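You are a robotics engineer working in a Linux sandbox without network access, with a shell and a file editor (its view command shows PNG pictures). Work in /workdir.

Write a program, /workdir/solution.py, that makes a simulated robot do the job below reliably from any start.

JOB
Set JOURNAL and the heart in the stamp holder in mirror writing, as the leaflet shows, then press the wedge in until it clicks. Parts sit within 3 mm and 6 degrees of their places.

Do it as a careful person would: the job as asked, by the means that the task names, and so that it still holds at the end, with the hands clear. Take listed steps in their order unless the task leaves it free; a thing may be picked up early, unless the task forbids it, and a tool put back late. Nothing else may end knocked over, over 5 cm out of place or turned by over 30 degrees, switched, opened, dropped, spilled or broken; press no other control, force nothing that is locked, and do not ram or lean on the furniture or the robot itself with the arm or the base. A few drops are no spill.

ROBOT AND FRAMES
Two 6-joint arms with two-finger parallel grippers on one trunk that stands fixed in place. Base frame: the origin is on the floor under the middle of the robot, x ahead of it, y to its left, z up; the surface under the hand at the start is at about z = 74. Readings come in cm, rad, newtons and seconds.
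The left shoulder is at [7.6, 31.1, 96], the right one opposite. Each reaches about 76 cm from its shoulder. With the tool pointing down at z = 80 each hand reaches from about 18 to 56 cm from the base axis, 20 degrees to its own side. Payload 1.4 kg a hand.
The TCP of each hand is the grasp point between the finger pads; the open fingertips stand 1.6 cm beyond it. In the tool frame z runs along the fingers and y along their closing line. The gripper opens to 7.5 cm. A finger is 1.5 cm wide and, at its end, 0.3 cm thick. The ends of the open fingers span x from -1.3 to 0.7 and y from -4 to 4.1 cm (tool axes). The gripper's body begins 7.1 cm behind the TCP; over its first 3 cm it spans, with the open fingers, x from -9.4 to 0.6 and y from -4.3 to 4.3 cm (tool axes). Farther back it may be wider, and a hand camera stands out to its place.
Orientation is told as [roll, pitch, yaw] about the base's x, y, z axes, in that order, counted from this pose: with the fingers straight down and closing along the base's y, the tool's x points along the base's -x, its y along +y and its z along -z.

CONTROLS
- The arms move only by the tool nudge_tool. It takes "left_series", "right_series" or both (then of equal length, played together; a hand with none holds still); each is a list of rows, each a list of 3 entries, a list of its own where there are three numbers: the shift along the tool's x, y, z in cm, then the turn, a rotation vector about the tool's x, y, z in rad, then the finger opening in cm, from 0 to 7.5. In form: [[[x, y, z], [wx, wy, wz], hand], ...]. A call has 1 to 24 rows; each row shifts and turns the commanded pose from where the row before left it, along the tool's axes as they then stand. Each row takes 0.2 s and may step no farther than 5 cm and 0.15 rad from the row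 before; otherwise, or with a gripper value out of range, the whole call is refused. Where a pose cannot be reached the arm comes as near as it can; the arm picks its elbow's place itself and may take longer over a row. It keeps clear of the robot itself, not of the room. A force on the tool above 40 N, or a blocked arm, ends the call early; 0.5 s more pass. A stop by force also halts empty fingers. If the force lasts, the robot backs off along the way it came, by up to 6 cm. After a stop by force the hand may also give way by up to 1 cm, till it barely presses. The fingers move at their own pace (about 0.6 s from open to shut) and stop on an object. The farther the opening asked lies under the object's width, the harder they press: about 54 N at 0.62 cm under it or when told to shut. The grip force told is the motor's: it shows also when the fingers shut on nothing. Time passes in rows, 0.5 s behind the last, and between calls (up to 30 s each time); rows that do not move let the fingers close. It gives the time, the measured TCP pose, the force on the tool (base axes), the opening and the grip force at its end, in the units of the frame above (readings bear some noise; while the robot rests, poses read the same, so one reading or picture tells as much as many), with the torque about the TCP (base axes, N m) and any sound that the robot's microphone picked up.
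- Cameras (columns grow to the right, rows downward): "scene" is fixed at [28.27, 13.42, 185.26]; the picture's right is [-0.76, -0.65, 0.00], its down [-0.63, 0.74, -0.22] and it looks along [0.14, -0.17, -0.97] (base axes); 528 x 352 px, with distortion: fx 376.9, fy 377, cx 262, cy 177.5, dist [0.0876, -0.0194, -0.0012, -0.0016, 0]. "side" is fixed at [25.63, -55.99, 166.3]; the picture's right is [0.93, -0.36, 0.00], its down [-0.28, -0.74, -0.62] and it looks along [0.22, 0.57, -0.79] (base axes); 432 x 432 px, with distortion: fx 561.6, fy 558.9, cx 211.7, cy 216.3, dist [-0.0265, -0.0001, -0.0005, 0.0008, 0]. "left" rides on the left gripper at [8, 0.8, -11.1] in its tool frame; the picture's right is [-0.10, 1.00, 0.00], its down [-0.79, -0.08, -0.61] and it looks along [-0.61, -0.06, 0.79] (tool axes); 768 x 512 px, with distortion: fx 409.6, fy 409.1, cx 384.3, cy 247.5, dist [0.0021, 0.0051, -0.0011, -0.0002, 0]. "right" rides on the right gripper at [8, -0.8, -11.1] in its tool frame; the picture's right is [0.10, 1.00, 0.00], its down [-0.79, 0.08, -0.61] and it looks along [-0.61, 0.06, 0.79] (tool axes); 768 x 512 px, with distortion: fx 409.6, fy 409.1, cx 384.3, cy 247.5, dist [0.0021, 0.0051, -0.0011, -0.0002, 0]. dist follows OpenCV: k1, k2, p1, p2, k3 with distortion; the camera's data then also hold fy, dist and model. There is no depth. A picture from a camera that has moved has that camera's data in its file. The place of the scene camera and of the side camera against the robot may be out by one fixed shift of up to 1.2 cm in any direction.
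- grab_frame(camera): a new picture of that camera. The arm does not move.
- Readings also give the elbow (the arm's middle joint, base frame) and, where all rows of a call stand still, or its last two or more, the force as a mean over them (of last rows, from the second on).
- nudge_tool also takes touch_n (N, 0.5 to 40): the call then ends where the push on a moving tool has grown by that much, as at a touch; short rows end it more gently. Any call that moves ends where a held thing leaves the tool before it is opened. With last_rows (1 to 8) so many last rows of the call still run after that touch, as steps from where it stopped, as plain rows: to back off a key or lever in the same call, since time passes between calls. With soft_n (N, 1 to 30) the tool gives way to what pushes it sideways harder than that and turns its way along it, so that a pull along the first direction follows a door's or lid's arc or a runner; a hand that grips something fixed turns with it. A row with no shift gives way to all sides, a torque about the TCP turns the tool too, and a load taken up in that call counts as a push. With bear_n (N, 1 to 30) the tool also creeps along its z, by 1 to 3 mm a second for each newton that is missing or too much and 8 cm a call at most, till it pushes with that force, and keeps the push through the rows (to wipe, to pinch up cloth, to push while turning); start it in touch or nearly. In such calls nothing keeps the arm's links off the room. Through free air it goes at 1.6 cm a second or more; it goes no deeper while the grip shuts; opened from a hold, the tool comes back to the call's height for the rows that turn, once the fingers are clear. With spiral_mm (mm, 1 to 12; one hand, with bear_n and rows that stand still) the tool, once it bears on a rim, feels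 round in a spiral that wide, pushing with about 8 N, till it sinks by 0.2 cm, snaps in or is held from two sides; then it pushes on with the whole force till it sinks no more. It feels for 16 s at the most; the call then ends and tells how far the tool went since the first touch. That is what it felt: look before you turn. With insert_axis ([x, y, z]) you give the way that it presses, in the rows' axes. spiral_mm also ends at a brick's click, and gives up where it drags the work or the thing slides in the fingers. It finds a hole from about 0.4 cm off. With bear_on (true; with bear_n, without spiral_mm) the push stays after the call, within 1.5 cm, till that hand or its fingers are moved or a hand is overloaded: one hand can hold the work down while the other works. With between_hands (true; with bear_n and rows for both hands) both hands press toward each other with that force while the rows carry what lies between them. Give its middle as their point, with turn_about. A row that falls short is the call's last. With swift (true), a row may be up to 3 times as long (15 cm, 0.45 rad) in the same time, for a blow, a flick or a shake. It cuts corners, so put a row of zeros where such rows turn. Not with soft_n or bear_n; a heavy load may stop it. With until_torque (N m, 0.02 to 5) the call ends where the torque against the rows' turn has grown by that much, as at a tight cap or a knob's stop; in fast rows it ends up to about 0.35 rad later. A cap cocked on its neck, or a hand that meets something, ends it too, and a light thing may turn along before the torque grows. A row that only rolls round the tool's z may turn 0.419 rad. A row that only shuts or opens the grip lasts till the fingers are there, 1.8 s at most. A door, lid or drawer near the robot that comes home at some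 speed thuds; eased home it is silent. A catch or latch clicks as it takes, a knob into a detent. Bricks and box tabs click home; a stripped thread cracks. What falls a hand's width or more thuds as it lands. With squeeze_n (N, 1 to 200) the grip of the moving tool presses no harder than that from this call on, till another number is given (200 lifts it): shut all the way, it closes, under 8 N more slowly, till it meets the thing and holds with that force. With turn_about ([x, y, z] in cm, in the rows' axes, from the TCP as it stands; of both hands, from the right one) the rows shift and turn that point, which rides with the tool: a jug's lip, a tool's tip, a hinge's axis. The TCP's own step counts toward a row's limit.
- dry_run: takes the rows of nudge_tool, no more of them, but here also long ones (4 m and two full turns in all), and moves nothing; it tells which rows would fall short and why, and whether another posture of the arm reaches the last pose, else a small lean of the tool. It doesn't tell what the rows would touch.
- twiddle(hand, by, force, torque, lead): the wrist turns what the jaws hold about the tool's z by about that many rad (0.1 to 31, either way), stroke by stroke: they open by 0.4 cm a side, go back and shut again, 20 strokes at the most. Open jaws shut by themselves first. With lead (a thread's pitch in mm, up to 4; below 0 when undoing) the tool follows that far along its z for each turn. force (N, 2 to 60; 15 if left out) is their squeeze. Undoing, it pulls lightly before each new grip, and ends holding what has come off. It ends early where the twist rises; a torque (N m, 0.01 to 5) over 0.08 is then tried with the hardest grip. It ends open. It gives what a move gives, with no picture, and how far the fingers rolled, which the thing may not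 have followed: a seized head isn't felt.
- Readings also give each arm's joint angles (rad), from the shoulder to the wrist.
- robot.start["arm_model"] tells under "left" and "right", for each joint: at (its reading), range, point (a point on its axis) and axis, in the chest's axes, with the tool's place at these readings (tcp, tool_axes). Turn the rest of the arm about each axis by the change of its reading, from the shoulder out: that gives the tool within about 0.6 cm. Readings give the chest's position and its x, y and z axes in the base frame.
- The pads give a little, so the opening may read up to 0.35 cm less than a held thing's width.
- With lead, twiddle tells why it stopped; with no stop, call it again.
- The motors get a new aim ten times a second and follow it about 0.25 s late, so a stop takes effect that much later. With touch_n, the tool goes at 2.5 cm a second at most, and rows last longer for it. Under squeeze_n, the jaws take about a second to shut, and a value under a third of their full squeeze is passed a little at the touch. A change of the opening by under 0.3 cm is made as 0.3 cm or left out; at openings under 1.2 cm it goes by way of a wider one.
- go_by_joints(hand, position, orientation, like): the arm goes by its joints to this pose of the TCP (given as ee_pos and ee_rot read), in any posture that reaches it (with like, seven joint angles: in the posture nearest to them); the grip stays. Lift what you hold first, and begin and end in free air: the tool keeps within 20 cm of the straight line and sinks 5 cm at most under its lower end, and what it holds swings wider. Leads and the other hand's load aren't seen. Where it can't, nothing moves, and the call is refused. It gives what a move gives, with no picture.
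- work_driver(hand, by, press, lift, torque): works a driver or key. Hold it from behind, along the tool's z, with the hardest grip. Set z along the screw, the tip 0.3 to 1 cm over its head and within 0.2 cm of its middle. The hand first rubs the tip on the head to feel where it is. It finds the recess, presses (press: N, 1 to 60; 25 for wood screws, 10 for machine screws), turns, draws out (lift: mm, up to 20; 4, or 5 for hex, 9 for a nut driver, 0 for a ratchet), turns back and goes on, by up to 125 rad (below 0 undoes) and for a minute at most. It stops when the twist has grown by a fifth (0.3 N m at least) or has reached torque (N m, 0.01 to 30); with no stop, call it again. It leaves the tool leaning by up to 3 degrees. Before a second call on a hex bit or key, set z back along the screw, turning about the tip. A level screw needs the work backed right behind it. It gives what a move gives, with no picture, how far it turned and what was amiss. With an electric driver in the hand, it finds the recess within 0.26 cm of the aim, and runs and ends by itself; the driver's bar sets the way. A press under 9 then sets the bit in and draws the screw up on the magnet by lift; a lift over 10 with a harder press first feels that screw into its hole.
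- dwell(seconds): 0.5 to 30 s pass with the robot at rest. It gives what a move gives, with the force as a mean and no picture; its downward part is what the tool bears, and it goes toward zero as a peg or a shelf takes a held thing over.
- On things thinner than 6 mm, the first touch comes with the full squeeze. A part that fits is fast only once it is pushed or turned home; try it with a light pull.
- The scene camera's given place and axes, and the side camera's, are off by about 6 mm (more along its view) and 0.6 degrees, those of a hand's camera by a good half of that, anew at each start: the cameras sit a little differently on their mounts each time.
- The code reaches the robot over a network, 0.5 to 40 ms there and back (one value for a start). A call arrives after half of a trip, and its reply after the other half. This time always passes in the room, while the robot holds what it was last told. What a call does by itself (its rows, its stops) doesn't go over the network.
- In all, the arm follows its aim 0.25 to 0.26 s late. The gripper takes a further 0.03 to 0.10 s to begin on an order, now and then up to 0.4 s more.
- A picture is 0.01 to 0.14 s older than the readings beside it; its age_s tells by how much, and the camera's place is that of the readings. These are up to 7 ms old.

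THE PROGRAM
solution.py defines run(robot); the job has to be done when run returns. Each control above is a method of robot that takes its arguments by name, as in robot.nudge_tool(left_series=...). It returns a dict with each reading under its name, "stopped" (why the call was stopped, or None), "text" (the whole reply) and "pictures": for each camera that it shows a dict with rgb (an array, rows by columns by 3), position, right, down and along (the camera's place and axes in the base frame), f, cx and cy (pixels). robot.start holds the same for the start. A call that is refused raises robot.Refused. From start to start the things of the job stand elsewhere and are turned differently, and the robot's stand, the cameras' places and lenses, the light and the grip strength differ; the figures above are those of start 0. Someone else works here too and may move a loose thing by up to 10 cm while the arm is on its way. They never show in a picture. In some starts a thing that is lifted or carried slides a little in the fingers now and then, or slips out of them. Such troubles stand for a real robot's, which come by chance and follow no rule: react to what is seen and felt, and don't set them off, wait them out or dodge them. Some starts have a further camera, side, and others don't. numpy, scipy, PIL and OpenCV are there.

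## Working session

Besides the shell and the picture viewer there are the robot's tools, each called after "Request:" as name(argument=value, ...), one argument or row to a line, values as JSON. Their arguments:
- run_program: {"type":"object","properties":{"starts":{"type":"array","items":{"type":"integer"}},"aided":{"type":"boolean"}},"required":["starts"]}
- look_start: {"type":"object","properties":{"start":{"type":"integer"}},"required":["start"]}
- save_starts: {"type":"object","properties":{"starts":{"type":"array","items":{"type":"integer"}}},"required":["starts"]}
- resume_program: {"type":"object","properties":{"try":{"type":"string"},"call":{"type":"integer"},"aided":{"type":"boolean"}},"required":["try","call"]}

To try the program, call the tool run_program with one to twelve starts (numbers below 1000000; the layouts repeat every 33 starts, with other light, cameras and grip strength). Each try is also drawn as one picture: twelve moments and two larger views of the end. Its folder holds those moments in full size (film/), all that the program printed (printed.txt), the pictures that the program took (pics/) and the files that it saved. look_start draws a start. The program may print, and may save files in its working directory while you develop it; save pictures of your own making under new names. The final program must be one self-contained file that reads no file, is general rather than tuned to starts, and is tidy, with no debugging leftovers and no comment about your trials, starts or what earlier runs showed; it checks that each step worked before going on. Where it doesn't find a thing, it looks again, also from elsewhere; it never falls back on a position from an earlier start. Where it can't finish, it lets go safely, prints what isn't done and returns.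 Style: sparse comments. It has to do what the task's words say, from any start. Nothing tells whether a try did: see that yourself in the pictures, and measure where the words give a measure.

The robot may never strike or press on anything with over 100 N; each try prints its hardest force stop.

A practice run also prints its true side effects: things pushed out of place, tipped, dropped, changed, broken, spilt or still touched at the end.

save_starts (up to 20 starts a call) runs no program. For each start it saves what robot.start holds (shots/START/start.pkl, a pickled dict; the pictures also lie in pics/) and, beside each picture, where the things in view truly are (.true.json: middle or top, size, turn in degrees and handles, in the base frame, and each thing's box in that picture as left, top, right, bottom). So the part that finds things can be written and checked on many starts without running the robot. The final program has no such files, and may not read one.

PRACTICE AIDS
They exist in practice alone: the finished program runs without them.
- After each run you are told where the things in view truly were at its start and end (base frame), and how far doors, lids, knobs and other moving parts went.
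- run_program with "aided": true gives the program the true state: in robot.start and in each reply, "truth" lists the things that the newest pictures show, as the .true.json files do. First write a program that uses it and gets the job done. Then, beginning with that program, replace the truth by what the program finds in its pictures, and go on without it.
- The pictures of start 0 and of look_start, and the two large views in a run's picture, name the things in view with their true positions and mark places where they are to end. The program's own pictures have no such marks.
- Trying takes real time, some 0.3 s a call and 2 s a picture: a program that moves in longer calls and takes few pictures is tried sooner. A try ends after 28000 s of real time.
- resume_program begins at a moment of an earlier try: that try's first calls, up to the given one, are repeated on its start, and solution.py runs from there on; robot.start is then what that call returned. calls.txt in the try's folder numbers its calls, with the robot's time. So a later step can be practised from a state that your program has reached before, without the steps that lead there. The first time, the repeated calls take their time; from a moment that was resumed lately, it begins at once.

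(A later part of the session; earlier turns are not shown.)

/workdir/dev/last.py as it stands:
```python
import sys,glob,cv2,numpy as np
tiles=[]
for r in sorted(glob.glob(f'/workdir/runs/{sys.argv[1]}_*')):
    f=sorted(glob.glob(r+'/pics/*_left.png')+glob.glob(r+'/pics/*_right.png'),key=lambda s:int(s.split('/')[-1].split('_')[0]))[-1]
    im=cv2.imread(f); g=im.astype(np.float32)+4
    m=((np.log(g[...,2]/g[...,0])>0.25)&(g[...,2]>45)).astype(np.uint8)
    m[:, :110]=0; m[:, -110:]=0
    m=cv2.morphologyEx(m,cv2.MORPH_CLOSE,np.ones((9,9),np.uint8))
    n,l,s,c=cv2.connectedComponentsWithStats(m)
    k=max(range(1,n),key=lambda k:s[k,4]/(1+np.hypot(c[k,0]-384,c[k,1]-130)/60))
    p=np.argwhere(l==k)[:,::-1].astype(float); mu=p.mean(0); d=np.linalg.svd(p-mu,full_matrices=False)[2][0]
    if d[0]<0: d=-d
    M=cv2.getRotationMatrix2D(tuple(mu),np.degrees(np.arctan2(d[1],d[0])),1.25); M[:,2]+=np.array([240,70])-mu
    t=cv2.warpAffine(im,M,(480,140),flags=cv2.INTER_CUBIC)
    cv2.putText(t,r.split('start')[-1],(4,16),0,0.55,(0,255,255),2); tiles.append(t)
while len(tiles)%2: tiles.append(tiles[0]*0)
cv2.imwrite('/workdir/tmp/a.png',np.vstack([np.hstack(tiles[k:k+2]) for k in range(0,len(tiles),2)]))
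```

Request:
run_program(
  starts=[213,214,215,216,217,218,219,220,221,222,223,224],
)

```text
start 213: the program ran to its end; ended at 550 s after 364 calls; force stops 0; side effects: none; picture: runs/051_start213/film.png
truly, at the start (base frame, cm): stamp holder middle [44.9, -4.8, 75.0], turned 108.0 degrees; letter j block middle [63.7, 9.0, 75.6], turned -91.0 degrees; letter o block middle [57.7, 9.1, 75.6], turned -91.0 degrees; letter u block middle [43.2, -23.8, 75.6], turned -72.0 degrees; letter r block middle [49.0, -22.0, 75.6], turned -72.0 degrees; letter n block middle [57.8, 14.6, 75.6], turned -91.0 degrees; letter a block middle [63.9, 20.0, 75.6], turned -91.0 degrees; letter l block middle [57.9, 20.1, 75.6], turned -91.0 degrees; heart block middle [44.9, -29.1, 75.6], turned -72.0 degrees; locking wedge middle [46.6, -34.3, 75.5], turned -72.0 degrees; letter t block middle [52.3, -32.5, 75.6], turned -72.0 degrees; white type tray middle [47.8, -28.1, 74.4], turned -72.0 degrees; letter s block middle [50.6, -27.2, 75.6], turned -72.0 degrees
truly, at the end (base frame, cm): stamp holder middle [31.6, -0.6, 75.0], turned -88.0 degrees; letter j block middle [31.8, -6.9, 76.2], turned -88.0 degrees; letter o block middle [31.7, -5.5, 76.2], turned -88.0 degrees; letter u block middle [31.7, -3.8, 76.2], turned -88.0 degrees; letter r block middle [31.6, -2.2, 76.2], turned -88.0 degrees; letter n block middle [31.6, -0.5, 76.2], turned -88.0 degrees; letter a block middle [31.5, 1.1, 76.2], turned -88.0 degrees; letter l block middle [31.5, 2.6, 76.2], turned -88.0 degrees; heart block middle [31.4, 4.1, 76.2], turned -88.0 degrees; locking wedge middle [31.4, 5.7, 76.1], turned 92.0 degrees; white type tray middle [47.8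, -28.1, 74.4], turned -72.0 degrees; letter t block middle [52.3, -32.5, 75.6], turned -72.0 degrees; letter s block middle [50.6, -27.2, 75.6], turned -72.0 degrees
done

start 214: the program ran to its end; ended at 463 s after 283 calls; force stops 0; side effects: none; picture: runs/051_start214/film.png
truly, at the start (base frame, cm): stamp holder middle [48.0, -6.3, 75.0], turned 97.0 degrees; letter j block middle [42.7, 10.9, 75.6], turned -113.0 degrees; letter o block middle [37.2, 13.3, 75.6], turned -113.0 degrees; letter u block middle [49.2, -26.0, 75.6], turned -100.0 degrees; letter r block middle [55.1, -27.1, 75.6], turned -100.0 degrees; letter n block middle [39.4, 18.3, 75.6], turned -113.0 degrees; letter a block middle [47.1, 21.0, 75.6], turned -113.0 degrees; letter l block middle [41.6, 23.4, 75.6], turned -113.0 degrees; heart block middle [48.2, -31.4, 75.6], turned -100.0 degrees; locking wedge middle [47.3, -36.9, 75.5], turned -100.0 degrees; letter e block middle [44.9, 15.9, 75.6], turned -113.0 degrees; grey type tray middle [42.1, 17.1, 74.4], turned -113.0 degrees; white type tray middle [51.2, -32.0, 74.4], turned -100.0 degrees; letter s block middle [54.1, -32.5, 75.6], turned -100.0 degrees; letter t block middle [53.2, -37.9, 75.6], turned -100.0 degrees
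truly, at the end (base frame, cm): stamp holder middle [29.6, -0.6, 75.0], turned -90.0 degrees; letter j block middle [29.6, -7.0, 76.2], turned -90.0 degrees; letter o block middle [29.6, -5.5, 76.2], turned -90.0 degrees; letter u block middle [29.6, -3.9, 76.2], turned -90.0 degrees; letter r block middle [29.6, -2.2, 76.2], turned -90.0 degrees; letter n block middle [29.7, -0.6, 76.2], turned -90.0 degrees; letter a block middle [29.7, 1.0, 76.2], turned -90.0 degrees; letter l block middle [29.7, 2.6, 76.2], turned -90.0 degrees; heart block middle [29.7, 4.1, 76.2], turned -90.0 degrees; locking wedge middle [29.7, 5.6, 76.1], turned 89.0 degrees; letter t block middle [53.2, -37.9, 75.6], turned -100.0 degrees; white type tray middle [51.2, -32.0, 74.4], turned -100.0 degrees; letter s block middle [54.1, -32.5, 75.6], turned -100.0 degrees; grey type tray middle [42.1, 17.1, 74.4], turned -113.0 degrees; letter e block middle [44.9, 15.9, 75.6], turned -113.0 degrees
done

start 215: the program ran to its end; ended at 437 s after 277 calls; force stops 0; side effects: none; picture: runs/051_start215/film.png
truly, at the start (base frame, cm): stamp holder middle [44.9, 0.1, 75.0], turned 33.0 degrees; letter j block middle [50.3, 16.0, 75.6], turned -119.0 degrees; letter o block middle [45.1, 18.9, 75.6], turned -119.0 degrees; letter u block middle [35.8, -24.0, 75.6], turned -62.0 degrees; letter r block middle [41.1, -21.2, 75.6], turned -62.0 degrees; letter n block middle [47.7, 23.7, 75.6], turned -119.0 degrees; letter a block middle [55.7, 25.5, 75.6], turned -119.0 degrees; letter l block middle [50.4, 28.5, 75.6], turned -119.0 degrees; heart block middle [38.4, -28.9, 75.6], turned -62.0 degrees; locking wedge middle [41.0, -33.7, 75.5], turned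 -62.0 degrees; letter s block middle [43.7, -26.1, 75.6], turned -62.0 degrees; white type tray middle [41.1, -27.5, 74.4], turned -62.0 degrees; letter t block middle [46.3, -30.9, 75.6], turned -62.0 degrees; grey type tray middle [50.4, 22.2, 74.4], turned -119.0 degrees
truly, at the end (base frame, cm): stamp holder middle [30.4, -0.5, 75.0], turned -90.0 degrees; letter j block middle [30.4, -6.9, 76.2], turned -90.0 degrees; letter o block middle [30.4, -5.5, 76.2], turned -90.0 degrees; letter u block middle [30.4, -3.8, 76.2], turned -90.0 degrees; letter r block middle [30.4, -2.2, 76.2], turned -90.0 degrees; letter n block middle [30.4, -0.5, 76.2], turned -90.0 degrees; letter a block middle [30.4, 1.1, 76.2], turned -90.0 degrees; letter l block middle [30.4, 2.6, 76.2], turned -90.0 degrees; heart block middle [30.4, 4.1, 76.2], turned -90.0 degrees; locking wedge middle [30.5, 5.7, 76.1], turned 90.0 degrees; white type tray middle [41.1, -27.5, 74.4], turned -62.0 degrees; letter t block middle [46.3, -30.9, 75.6], turned -62.0 degrees; letter s block middle [43.7, -26.1, 75.6], turned -62.0 degrees; grey type tray middle [50.4, 22.2, 74.4], turned -119.0 degrees; letter e block middle [53.0, 20.8, 75.6], turned -119.0 degrees
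done

start 216: the program ran to its end; ended at 525 s after 334 calls; force stops 0; side effects: none; picture: runs/051_start216/film.png
truly, at the start (base frame, cm): stamp holder middle [52.8, 1.1, 75.0], turned -24.0 degrees; letter j block middle [38.4, 17.6, 75.6], turned -130.0 degrees; letter o block middle [33.7, 21.5, 75.6], turned -130.0 degrees; letter u block middle [50.9, -23.9, 75.6], turned -57.0 degrees; letter r block middle [56.0, -20.7, 75.6], turned -57.0 degrees; letter n block middle [37.3, 25.7, 75.6], turned -130.0 degrees; letter a block middle [45.4, 26.1, 75.6], turned -130.0 degrees; letter l block middle [40.8, 29.9, 75.6], turned -130.0 degrees; heart block middle [53.9, -28.5, 75.6], turned -57.0 degrees; locking wedge middle [56.9, -33.2, 75.5], turned -57.0 degrees; letter e block middle [41.9, 21.8, 75.6], turned -130.0 degrees; grey type tray middle [39.6, 23.8, 74.4], turned -130.0 degrees; white type tray middle [56.5, -26.9, 74.4], turned -57.0 degrees; letter s block middle [59.0, -25.3, 75.6], turned -57.0 degrees; letter t block middle [62.0, -29.9, 75.6], turned -57.0 degrees
truly, at the end (base frame, cm): stamp holder middle [29.7, -1.1, 75.0], turned -90.0 degrees; letter j block middle [29.7, -7.4, 76.2], turned -90.0 degrees; letter o block middle [29.7, -6.0, 76.2], turned -90.0 degrees; letter u block middle [29.7, -4.3, 76.2], turned -90.0 degrees; letter r block middle [29.7, -2.7, 76.2], turned -90.0 degrees; letter n block middle [29.7, -1.0, 76.2], turned -90.0 degrees; letter a block middle [29.7, 0.6, 76.2], turned -90.0 degrees; letter l block middle [29.7, 2.1, 76.2], turned -90.0 degrees; heart block middle [29.7, 3.6, 76.2], turned -90.0 degrees; locking wedge middle [29.7, 5.1, 76.1], turned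 90.0 degrees; grey type tray middle [39.6, 23.8, 74.4], turned -130.0 degrees; letter e block middle [41.9, 21.8, 75.6], turned -130.0 degrees; white type tray middle [56.5, -26.9, 74.4], turned -57.0 degrees
done

start 217: the program ran to its end; ended at 475 s after 319 calls; force stops 0; side effects: none; picture: runs/051_start217/film.png
truly, at the start (base frame, cm): stamp holder middle [55.6, -2.4, 75.0], turned -167.0 degrees; letter j block middle [52.9, 14.0, 75.6], turned -68.0 degrees; letter o block middle [47.3, 11.8, 75.6], turned -68.0 degrees; letter u block middle [55.9, -18.2, 75.6], turned -97.0 degrees; letter r block middle [61.8, -18.9, 75.6], turned -97.0 degrees; letter n block middle [45.3, 16.9, 75.6], turned -68.0 degrees; letter a block middle [48.8, 24.2, 75.6], turned -68.0 degrees; letter l block middle [43.3, 22.0, 75.6], turned -68.0 degrees; heart block middle [55.2, -23.6, 75.6], turned -97.0 degrees; locking wedge middle [54.6, -29.1, 75.5], turned -97.0 degrees; grey type tray middle [48.1, 18.0, 74.4], turned -68.0 degrees; letter e block middle [50.9, 19.1, 75.6], turned -68.0 degrees; letter t block middle [60.6, -29.8, 75.6], turned -97.0 degrees; white type tray middle [58.2, -24.0, 74.4], turned -97.0 degrees
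truly, at the end (base frame, cm): stamp holder middle [31.6, -1.2, 75.0], turned -90.0 degrees; letter j block middle [31.6, -7.6, 76.2], turned -90.0 degrees; letter o block middle [31.6, -6.1, 76.2], turned -90.0 degrees; letter u block middle [31.6, -4.5, 76.2], turned -90.0 degrees; letter r block middle [31.6, -2.8, 76.2], turned -90.0 degrees; letter n block middle [31.6, -1.2, 76.2], turned -90.0 degrees; letter a block middle [31.6, 0.4, 76.2], turned -90.0 degrees; letter l block middle [31.6, 1.9, 76.2], turned -90.0 degrees; heart block middle [31.6, 3.4, 76.2], turned -90.0 degrees; locking wedge middle [31.6, 5.1, 76.1], turned 90.0 degrees; grey type tray middle [48.1, 18.0, 74.4], turned -68.0 degrees; letter e block middle [50.9, 19.1, 75.6], turned -68.0 degrees; letter t block middle [60.5, -29.8, 75.6], turned -97.0 degrees
done

start 218: the program ran to its end; ended at 546 s after 331 calls; force stops 0; side effects: none; picture: runs/051_start218/film.png
truly, at the start (base frame, cm): stamp holder middle [57.5, 2.6, 75.0], turned -148.0 degrees; letter j block middle [57.9, 18.5, 75.6], turned -116.0 degrees; letter o block middle [52.5, 21.1, 75.6], turned -116.0 degrees; letter u block middle [49.7, -20.4, 75.6], turned -99.0 degrees; letter r block middle [55.6, -21.4, 75.6], turned -99.0 degrees; letter n block middle [54.9, 26.1, 75.6], turned -116.0 degrees; letter a block middle [62.7, 28.4, 75.6], turned -116.0 degrees; letter l block middle [57.3, 31.0, 75.6], turned -116.0 degrees; heart block middle [48.8, -25.9, 75.6], turned -99.0 degrees; locking wedge middle [48.0, -31.3, 75.5], turned -99.0 degrees; letter t block middle [53.9, -32.2, 75.6], turned -99.0 degrees; white type tray middle [51.8, -26.3, 74.4], turned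 -99.0 degrees; letter s block middle [54.8, -26.8, 75.6], turned -99.0 degrees; grey type tray middle [57.6, 24.8, 74.4], turned -116.0 degrees
truly, at the end (base frame, cm): stamp holder middle [30.6, -2.0, 75.0], turned -89.0 degrees; letter j block middle [30.8, -8.4, 76.2], turned -89.0 degrees; letter o block middle [30.7, -7.0, 76.2], turned -89.0 degrees; letter u block middle [30.7, -5.3, 76.2], turned -89.0 degrees; letter r block middle [30.7, -3.7, 76.2], turned -89.0 degrees; letter n block middle [30.6, -2.0, 76.2], turned -89.0 degrees; letter a block middle [30.6, -0.4, 76.2], turned -89.0 degrees; letter l block middle [30.6, 1.1, 76.2], turned -89.0 degrees; heart block middle [30.5, 2.6, 76.2], turned -89.0 degrees; locking wedge middle [30.5, 4.2, 76.1], turned 91.0 degrees; letter t block middle [53.9, -32.2, 75.6], turned -99.0 degrees; white type tray middle [51.8, -26.3, 74.4], turned -99.0 degrees; letter s block middle [54.8, -26.8, 75.6], turned -99.0 degrees; grey type tray middle [57.6, 24.8, 74.4], turned -116.0 degrees
the holder slipped out of the fingers
done

start 219: the program ran to its end; ended at 487 s after 322 calls; force stops 0; side effects: none; picture: runs/051_start219/film.png
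truly, at the start (base frame, cm): stamp holder middle [57.1, -0.3, 75.0], turned 59.0 degrees; letter j block middle [58.4, 19.7, 75.6], turned -101.0 degrees; letter o block middle [52.5, 20.8, 75.6], turned -101.0 degrees; letter u block middle [48.6, -18.5, 75.6], turned -124.0 degrees; letter r block middle [53.6, -21.8, 75.6], turned -124.0 degrees; letter n block middle [53.5, 26.2, 75.6], turned -101.0 degrees; letter a block middle [60.5, 30.5, 75.6], turned -101.0 degrees; letter l block middle [54.6, 31.6, 75.6], turned -101.0 degrees; heart block middle [45.6, -23.1, 75.6], turned -124.0 degrees; locking wedge middle [42.6, -27.7, 75.5], turned -124.0 degrees; letter t block middle [47.5, -31.0, 75.6], turned -124.0 degrees; letter s block middle [50.6, -26.4, 75.6], turned -124.0 degrees; white type tray middle [48.1, -24.8, 74.4], turned -124.0 degrees
truly, at the end (base frame, cm): stamp holder middle [30.1, -1.5, 75.0], turned -91.0 degrees; letter j block middle [30.0, -7.7, 76.2], turned -91.0 degrees; letter o block middle [30.0, -6.2, 76.2], turned -91.0 degrees; letter u block middle [30.1, -4.6, 76.2], turned -91.0 degrees; letter r block middle [30.1, -3.0, 76.2], turned -91.0 degrees; letter n block middle [30.1, -1.3, 76.2], turned -91.0 degrees; letter a block middle [30.1, 0.3, 76.2], turned -91.0 degrees; letter l block middle [30.2, 1.8, 76.2], turned -91.0 degrees; heart block middle [30.2, 3.3, 76.2], turned -91.0 degrees; locking wedge middle [30.2, 4.8, 76.1], turned -91.0 degrees; letter t block middle [47.5, -31.0, 75.6], turned -124.0 degrees; white type tray middle [48.1, -24.8, 74.4], turned -124.0 degrees; letter s block middle [50.6, -26.4, 75.6], turned -124.0 degrees; grey type tray middle [56.5, 25.7, 74.4], turned -101.0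 degrees
done

start 220: the program ran to its end; ended at 512 s after 335 calls; force stops 0; side effects: none; picture: runs/051_start220/film.png
truly, at the start (base frame, cm): stamp holder middle [51.4, -0.1, 75.0], turned 130.0 degrees; letter j block middle [53.5, 15.6, 75.6], turned -87.0 degrees; letter o block middle [47.5, 15.3, 75.6], turned -87.0 degrees; letter u block middle [50.7, -16.2, 75.6], turned -81.0 degrees; letter r block middle [56.6, -15.2, 75.6], turned -81.0 degrees; letter n block middle [47.3, 20.8, 75.6], turned -87.0 degrees; letter a block middle [53.0, 26.6, 75.6], turned -87.0 degrees; letter l block middle [47.0, 26.3, 75.6], turned -87.0 degrees; heart block middle [51.6, -21.6, 75.6], turned -81.0 degrees; locking wedge middle [52.5, -27.1, 75.5], turned -81.0 degrees; grey type tray middle [50.3, 20.9, 74.4], turned -87.0 degrees; letter e block middle [53.3, 21.1, 75.6], turned -87.0 degrees
truly, at the end (base frame, cm): stamp holder middle [29.9, -0.6, 75.0], turned -89.0 degrees; letter j block middle [30.0, -7.0, 76.2], turned -89.0 degrees; letter o block middle [30.0, -5.5, 76.2], turned -89.0 degrees; letter u block middle [30.0, -3.9, 76.2], turned -89.0 degrees; letter r block middle [29.9, -2.2, 76.2], turned -89.0 degrees; letter n block middle [29.9, -0.6, 76.2], turned -89.0 degrees; letter a block middle [29.9, 1.0, 76.2], turned -89.0 degrees; letter l block middle [29.9, 2.5, 76.2], turned -89.0 degrees; heart block middle [29.9, 4.0, 76.2], turned -89.0 degrees; locking wedge middle [29.9, 5.7, 76.1], turned 91.0 degrees; grey type tray middle [50.3, 20.9, 74.4], turned -87.0 degrees; letter e block middle [53.3, 21.1, 75.6], turned -87.0 degrees; letter t block middle [58.4, -26.1, 75.6], turned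 -81.0 degrees; white type tray middle [54.6, -21.1, 74.4], turned -81.0 degrees
done

start 221: the program ran to its end; ended at 405 s after 263 calls; force stops 0; side effects: none; picture: runs/051_start221/film.png
truly, at the start (base frame, cm): stamp holder middle [40.6, 0.0, 75.0], turned 21.0 degrees; letter j block middle [48.6, 19.5, 75.6], turned -78.0 degrees; letter o block middle [42.7, 18.3, 75.6], turned -78.0 degrees; letter u block middle [46.3, -22.3, 75.6], turned -77.0 degrees; letter r block middle [52.2, -20.9, 75.6], turned -77.0 degrees; letter n block middle [41.6, 23.7, 75.6], turned -78.0 degrees; letter a block middle [46.4, 30.3, 75.6], turned -78.0 degrees; letter l block middle [40.5, 29.1, 75.6], turned -78.0 degrees; heart block middle [47.6, -27.6, 75.6], turned -77.0 degrees; locking wedge middle [48.9, -33.0, 75.5], turned -77.0 degrees; grey type tray middle [44.5, 24.3, 74.4], turned -78.0 degrees; letter e block middle [47.5, 24.9, 75.6], turned -78.0 degrees; letter t block middle [54.7, -31.6, 75.6], turned -77.0 degrees; white type tray middle [50.5, -26.9, 74.4], turned -77.0 degrees; letter s block middle [53.4, -26.2, 75.6], turned -77.0 degrees
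truly, at the end (base frame, cm): stamp holder middle [32.5, -0.6, 75.0], turned -90.0 degrees; letter j block middle [32.5, -6.9, 76.2], turned -90.0 degrees; letter o block middle [32.5, -5.4, 76.2], turned -90.0 degrees; letter u block middle [32.5, -3.8, 76.2], turned -90.0 degrees; letter r block middle [32.5, -2.1, 76.2], turned -90.0 degrees; letter n block middle [32.5, -0.5, 76.2], turned -90.0 degrees; letter a block middle [32.4, 1.2, 76.2], turned -90.0 degrees; letter l block middle [32.4, 2.7, 76.2], turned -90.0 degrees; heart block middle [32.4, 4.1, 76.2], turned -90.0 degrees; locking wedge middle [32.4, 5.7, 76.1], turned 90.0 degrees; grey type tray middle [44.5, 24.3, 74.4], turned -78.0 degrees; letter e block middle [47.5, 24.9, 75.6], turned -78.0 degrees; white type tray middle [50.5, -26.9, 74.4], turned -77.0 degrees; letter t block middle [54.7, -31.6, 75.6], turned -77.0 degrees; letter s block middle [53.4, -26.2, 75.6], turned -77.0 degrees
done

start 222: the program ran to its end; ended at 523 s after 356 calls; force stops 0; side effects: none; picture: runs/051_start222/film.png
truly, at the start (base frame, cm): stamp holder middle [68.2, -3.9, 75.0], turned -98.0 degrees; letter j block middle [55.8, 9.2, 75.6], turned -102.0 degrees; letter o block middle [49.9, 10.4, 75.6], turned -102.0 degrees; letter u block middle [57.9, -22.3, 75.6], turned -117.0 degrees; letter r block middle [63.3, -25.0, 75.6], turned -117.0 degrees; letter n block middle [51.0, 15.8, 75.6], turned -102.0 degrees; letter a block middle [58.0, 19.9, 75.6], turned -102.0 degrees; letter l block middle [52.1, 21.1, 75.6], turned -102.0 degrees; heart block middle [55.5, -27.3, 75.6], turned -117.0 degrees; locking wedge middle [53.0, -32.2, 75.5], turned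 -117.0 degrees; letter t block middle [58.4, -34.9, 75.6], turned -117.0 degrees
truly, at the end (base frame, cm): stamp holder middle [30.5, 0.1, 75.0], turned -89.0 degrees; letter j block middle [30.6, -6.2, 76.2], turned -89.0 degrees; letter o block middle [30.6, -4.7, 76.2], turned -89.0 degrees; letter u block middle [30.6, -3.0, 76.2], turned -89.0 degrees; letter r block middle [30.5, -1.4, 76.2], turned -89.0 degrees; letter n block middle [30.5, 0.3, 76.2], turned -89.0 degrees; letter a block middle [30.5, 1.9, 76.2], turned -89.0 degrees; letter l block middle [30.5, 3.4, 76.2], turned -89.0 degrees; heart block middle [30.4, 4.9, 76.2], turned -89.0 degrees; locking wedge middle [30.4, 6.4, 76.1], turned -89.0 degrees; letter t block middle [58.4, -34.9, 75.6], turned -117.0 degrees; white type tray middle [58.1, -28.6, 74.4], turned -117.0 degrees; letter s block middle [60.8, -29.9, 75.6], turned -117.0 degrees
done

start 223: the program ran to its end; ended at 444 s after 298 calls; force stops 0; side effects: none; picture: runs/051_start223/film.png
truly, at the start (base frame, cm): stamp holder middle [68.8, -27.1, 75.0], turned 75.0 degrees; letter j block middle [48.7, 6.7, 75.6], turned -63.0 degrees; letter o block middle [43.4, 3.9, 75.6], turned -63.0 degrees; letter u block middle [38.4, -20.6, 75.6], turned -58.0 degrees; letter r block middle [43.5, -17.5, 75.6], turned -58.0 degrees; letter n block middle [40.9, 8.8, 75.6], turned -63.0 degrees; letter a block middle [43.7, 16.5, 75.6], turned -63.0 degrees; letter l block middle [38.4, 13.7, 75.6], turned -63.0 degrees; heart block middle [41.3, -25.3, 75.6], turned -58.0 degrees; locking wedge middle [44.2, -30.0, 75.5], turned -58.0 degrees; white type tray middle [43.8, -23.8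, 74.4], turned -58.0 degrees; letter s block middle [46.4, -22.2, 75.6], turned -58.0 degrees; letter t block middle [49.3, -26.9, 75.6], turned -58.0 degrees; letter e block middle [46.2, 11.6, 75.6], turned -63.0 degrees; grey type tray middle [43.5, 10.2, 74.4], turned -63.0 degrees
truly, at the end (base frame, cm): stamp holder middle [31.4, -0.7, 75.0], turned -90.0 degrees; letter j block middle [31.4, -7.1, 76.2], turned -90.0 degrees; letter o block middle [31.4, -5.6, 76.2], turned -90.0 degrees; letter u block middle [31.4, -4.0, 76.2], turned -90.0 degrees; letter r block middle [31.4, -2.4, 76.2], turned -90.0 degrees; letter n block middle [31.4, -0.7, 76.2], turned -90.0 degrees; letter a block middle [31.4, 0.9, 76.2], turned -90.0 degrees; letter l block middle [31.4, 2.4, 76.2], turned -90.0 degrees; heart block middle [31.4, 3.9, 76.2], turned -90.0 degrees; locking wedge middle [31.4, 5.5, 76.1], turned 90.0 degrees; white type tray middle [43.9, -23.8, 74.4], turned -58.0 degrees; letter t block middle [49.3, -26.9, 75.6], turned -58.0 degrees; letter s block middle [46.4, -22.2, 75.6], turned -58.0 degrees
the holder slipped out of the fingers
done

start 224: the program ran to its end; ended at 424 s after 264 calls; force stops 0; side effects: none; picture: runs/051_start224/film.png
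truly, at the start (base frame, cm): stamp holder middle [55.5, -4.0, 75.0], turned 82.0 degrees; letter j block middle [49.4, 14.5, 75.6], turned -106.0 degrees; letter o block middle [43.7, 16.1, 75.6], turned -106.0 degrees; letter u block middle [47.8, -24.5, 75.6], turned -108.0 degrees; letter r block middle [53.6, -26.4, 75.6], turned -108.0 degrees; letter n block middle [45.2, 21.4, 75.6], turned -106.0 degrees; letter a block middle [52.4, 25.1, 75.6], turned -106.0 degrees; letter l block middle [46.7, 26.7, 75.6], turned -106.0 degrees; heart block middle [46.2, -29.8, 75.6], turned -108.0 degrees; locking wedge middle [44.5, -35.0, 75.5], turned -108.0 degrees; letter t block middle [50.2, -36.8, 75.6], turned -108.0 degrees; grey type tray middle [48.0, 20.6, 74.4], turned -106.0 degrees; white type tray middle [49.0, -30.7, 74.4], turned -108.0 degrees; letter e block middle [50.9, 19.8, 75.6], turned -106.0 degrees; letter s block middle [51.9, -31.6, 75.6], turned -108.0 degrees
truly, at the end (base frame, cm): stamp holder middle [30.4, -2.6, 75.0], turned -91.0 degrees; letter j block middle [30.3, -8.9, 76.2], turned -91.0 degrees; letter o block middle [30.3, -7.4, 76.2], turned -91.0 degrees; letter u block middle [30.4, -5.8, 76.2], turned -91.0 degrees; letter r block middle [30.4, -4.1, 76.2], turned -91.0 degrees; letter n block middle [30.5, -2.5, 76.2], turned -91.0 degrees; letter a block middle [30.5, -0.9, 76.2], turned -91.0 degrees; letter l block middle [30.5, 0.6, 76.2], turned -91.0 degrees; heart block middle [30.6, 2.1, 76.2], turned -91.0 degrees; locking wedge middle [30.6, 3.7, 76.1], turned 87.0 degrees; letter t block middle [50.2, -36.8, 75.6], turned -108.0 degrees; white type tray middle [49.0, -30.7, 74.4], turned -108.0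 degrees; letter s block middle [51.9, -31.6, 75.6], turned -108.0 degrees; grey type tray middle [48.0, 20.6, 74.4], turned -106.0 degrees; letter e block middle [50.9, 19.8, 75.6], turned -106.0 degrees
done
```

```bash
cd /workdir && python dev/last.py 051 && for r in runs/051_start*; do echo $r $(grep -ci click $r/calls.txt 2>/dev/null) "$(cat $r/printed.txt | tr '\n' '|')"; done; ls runs/051_start218; tail -15 runs/051_start218/calls.txt | cut -c1-220
```

```text
runs/051_start213 0 done|
runs/051_start214 0 done|
runs/051_start215 0 done|
runs/051_start216 0 done|
runs/051_start217 0 done|
runs/051_start218 0 the holder slipped out of the fingers|done|
runs/051_start219 0 done|
runs/051_start220 0 done|
runs/051_start221 0 done|
runs/051_start222 0 done|
runs/051_start223 0 the holder slipped out of the fingers|done|
runs/051_start224 0 done|
calls.txt
film
film.png
pics
printed.txt
solution.py
317 520.2 s nudge_tool
318 520.3 s grab_frame
319 522.4 s nudge_tool
320 523.8 s nudge_tool
321 525.1 s nudge_tool
322 526.1 s nudge_tool
323 527.0 s nudge_tool
324 528.0 s nudge_tool
325 528.9 s nudge_tool
326 530.7 s nudge_tool
327 532.2 s nudge_tool
328 536.4 s nudge_tool
329 540.8 s nudge_tool
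330 540.8 s grab_frame
331 545.7 s nudge_tool
```

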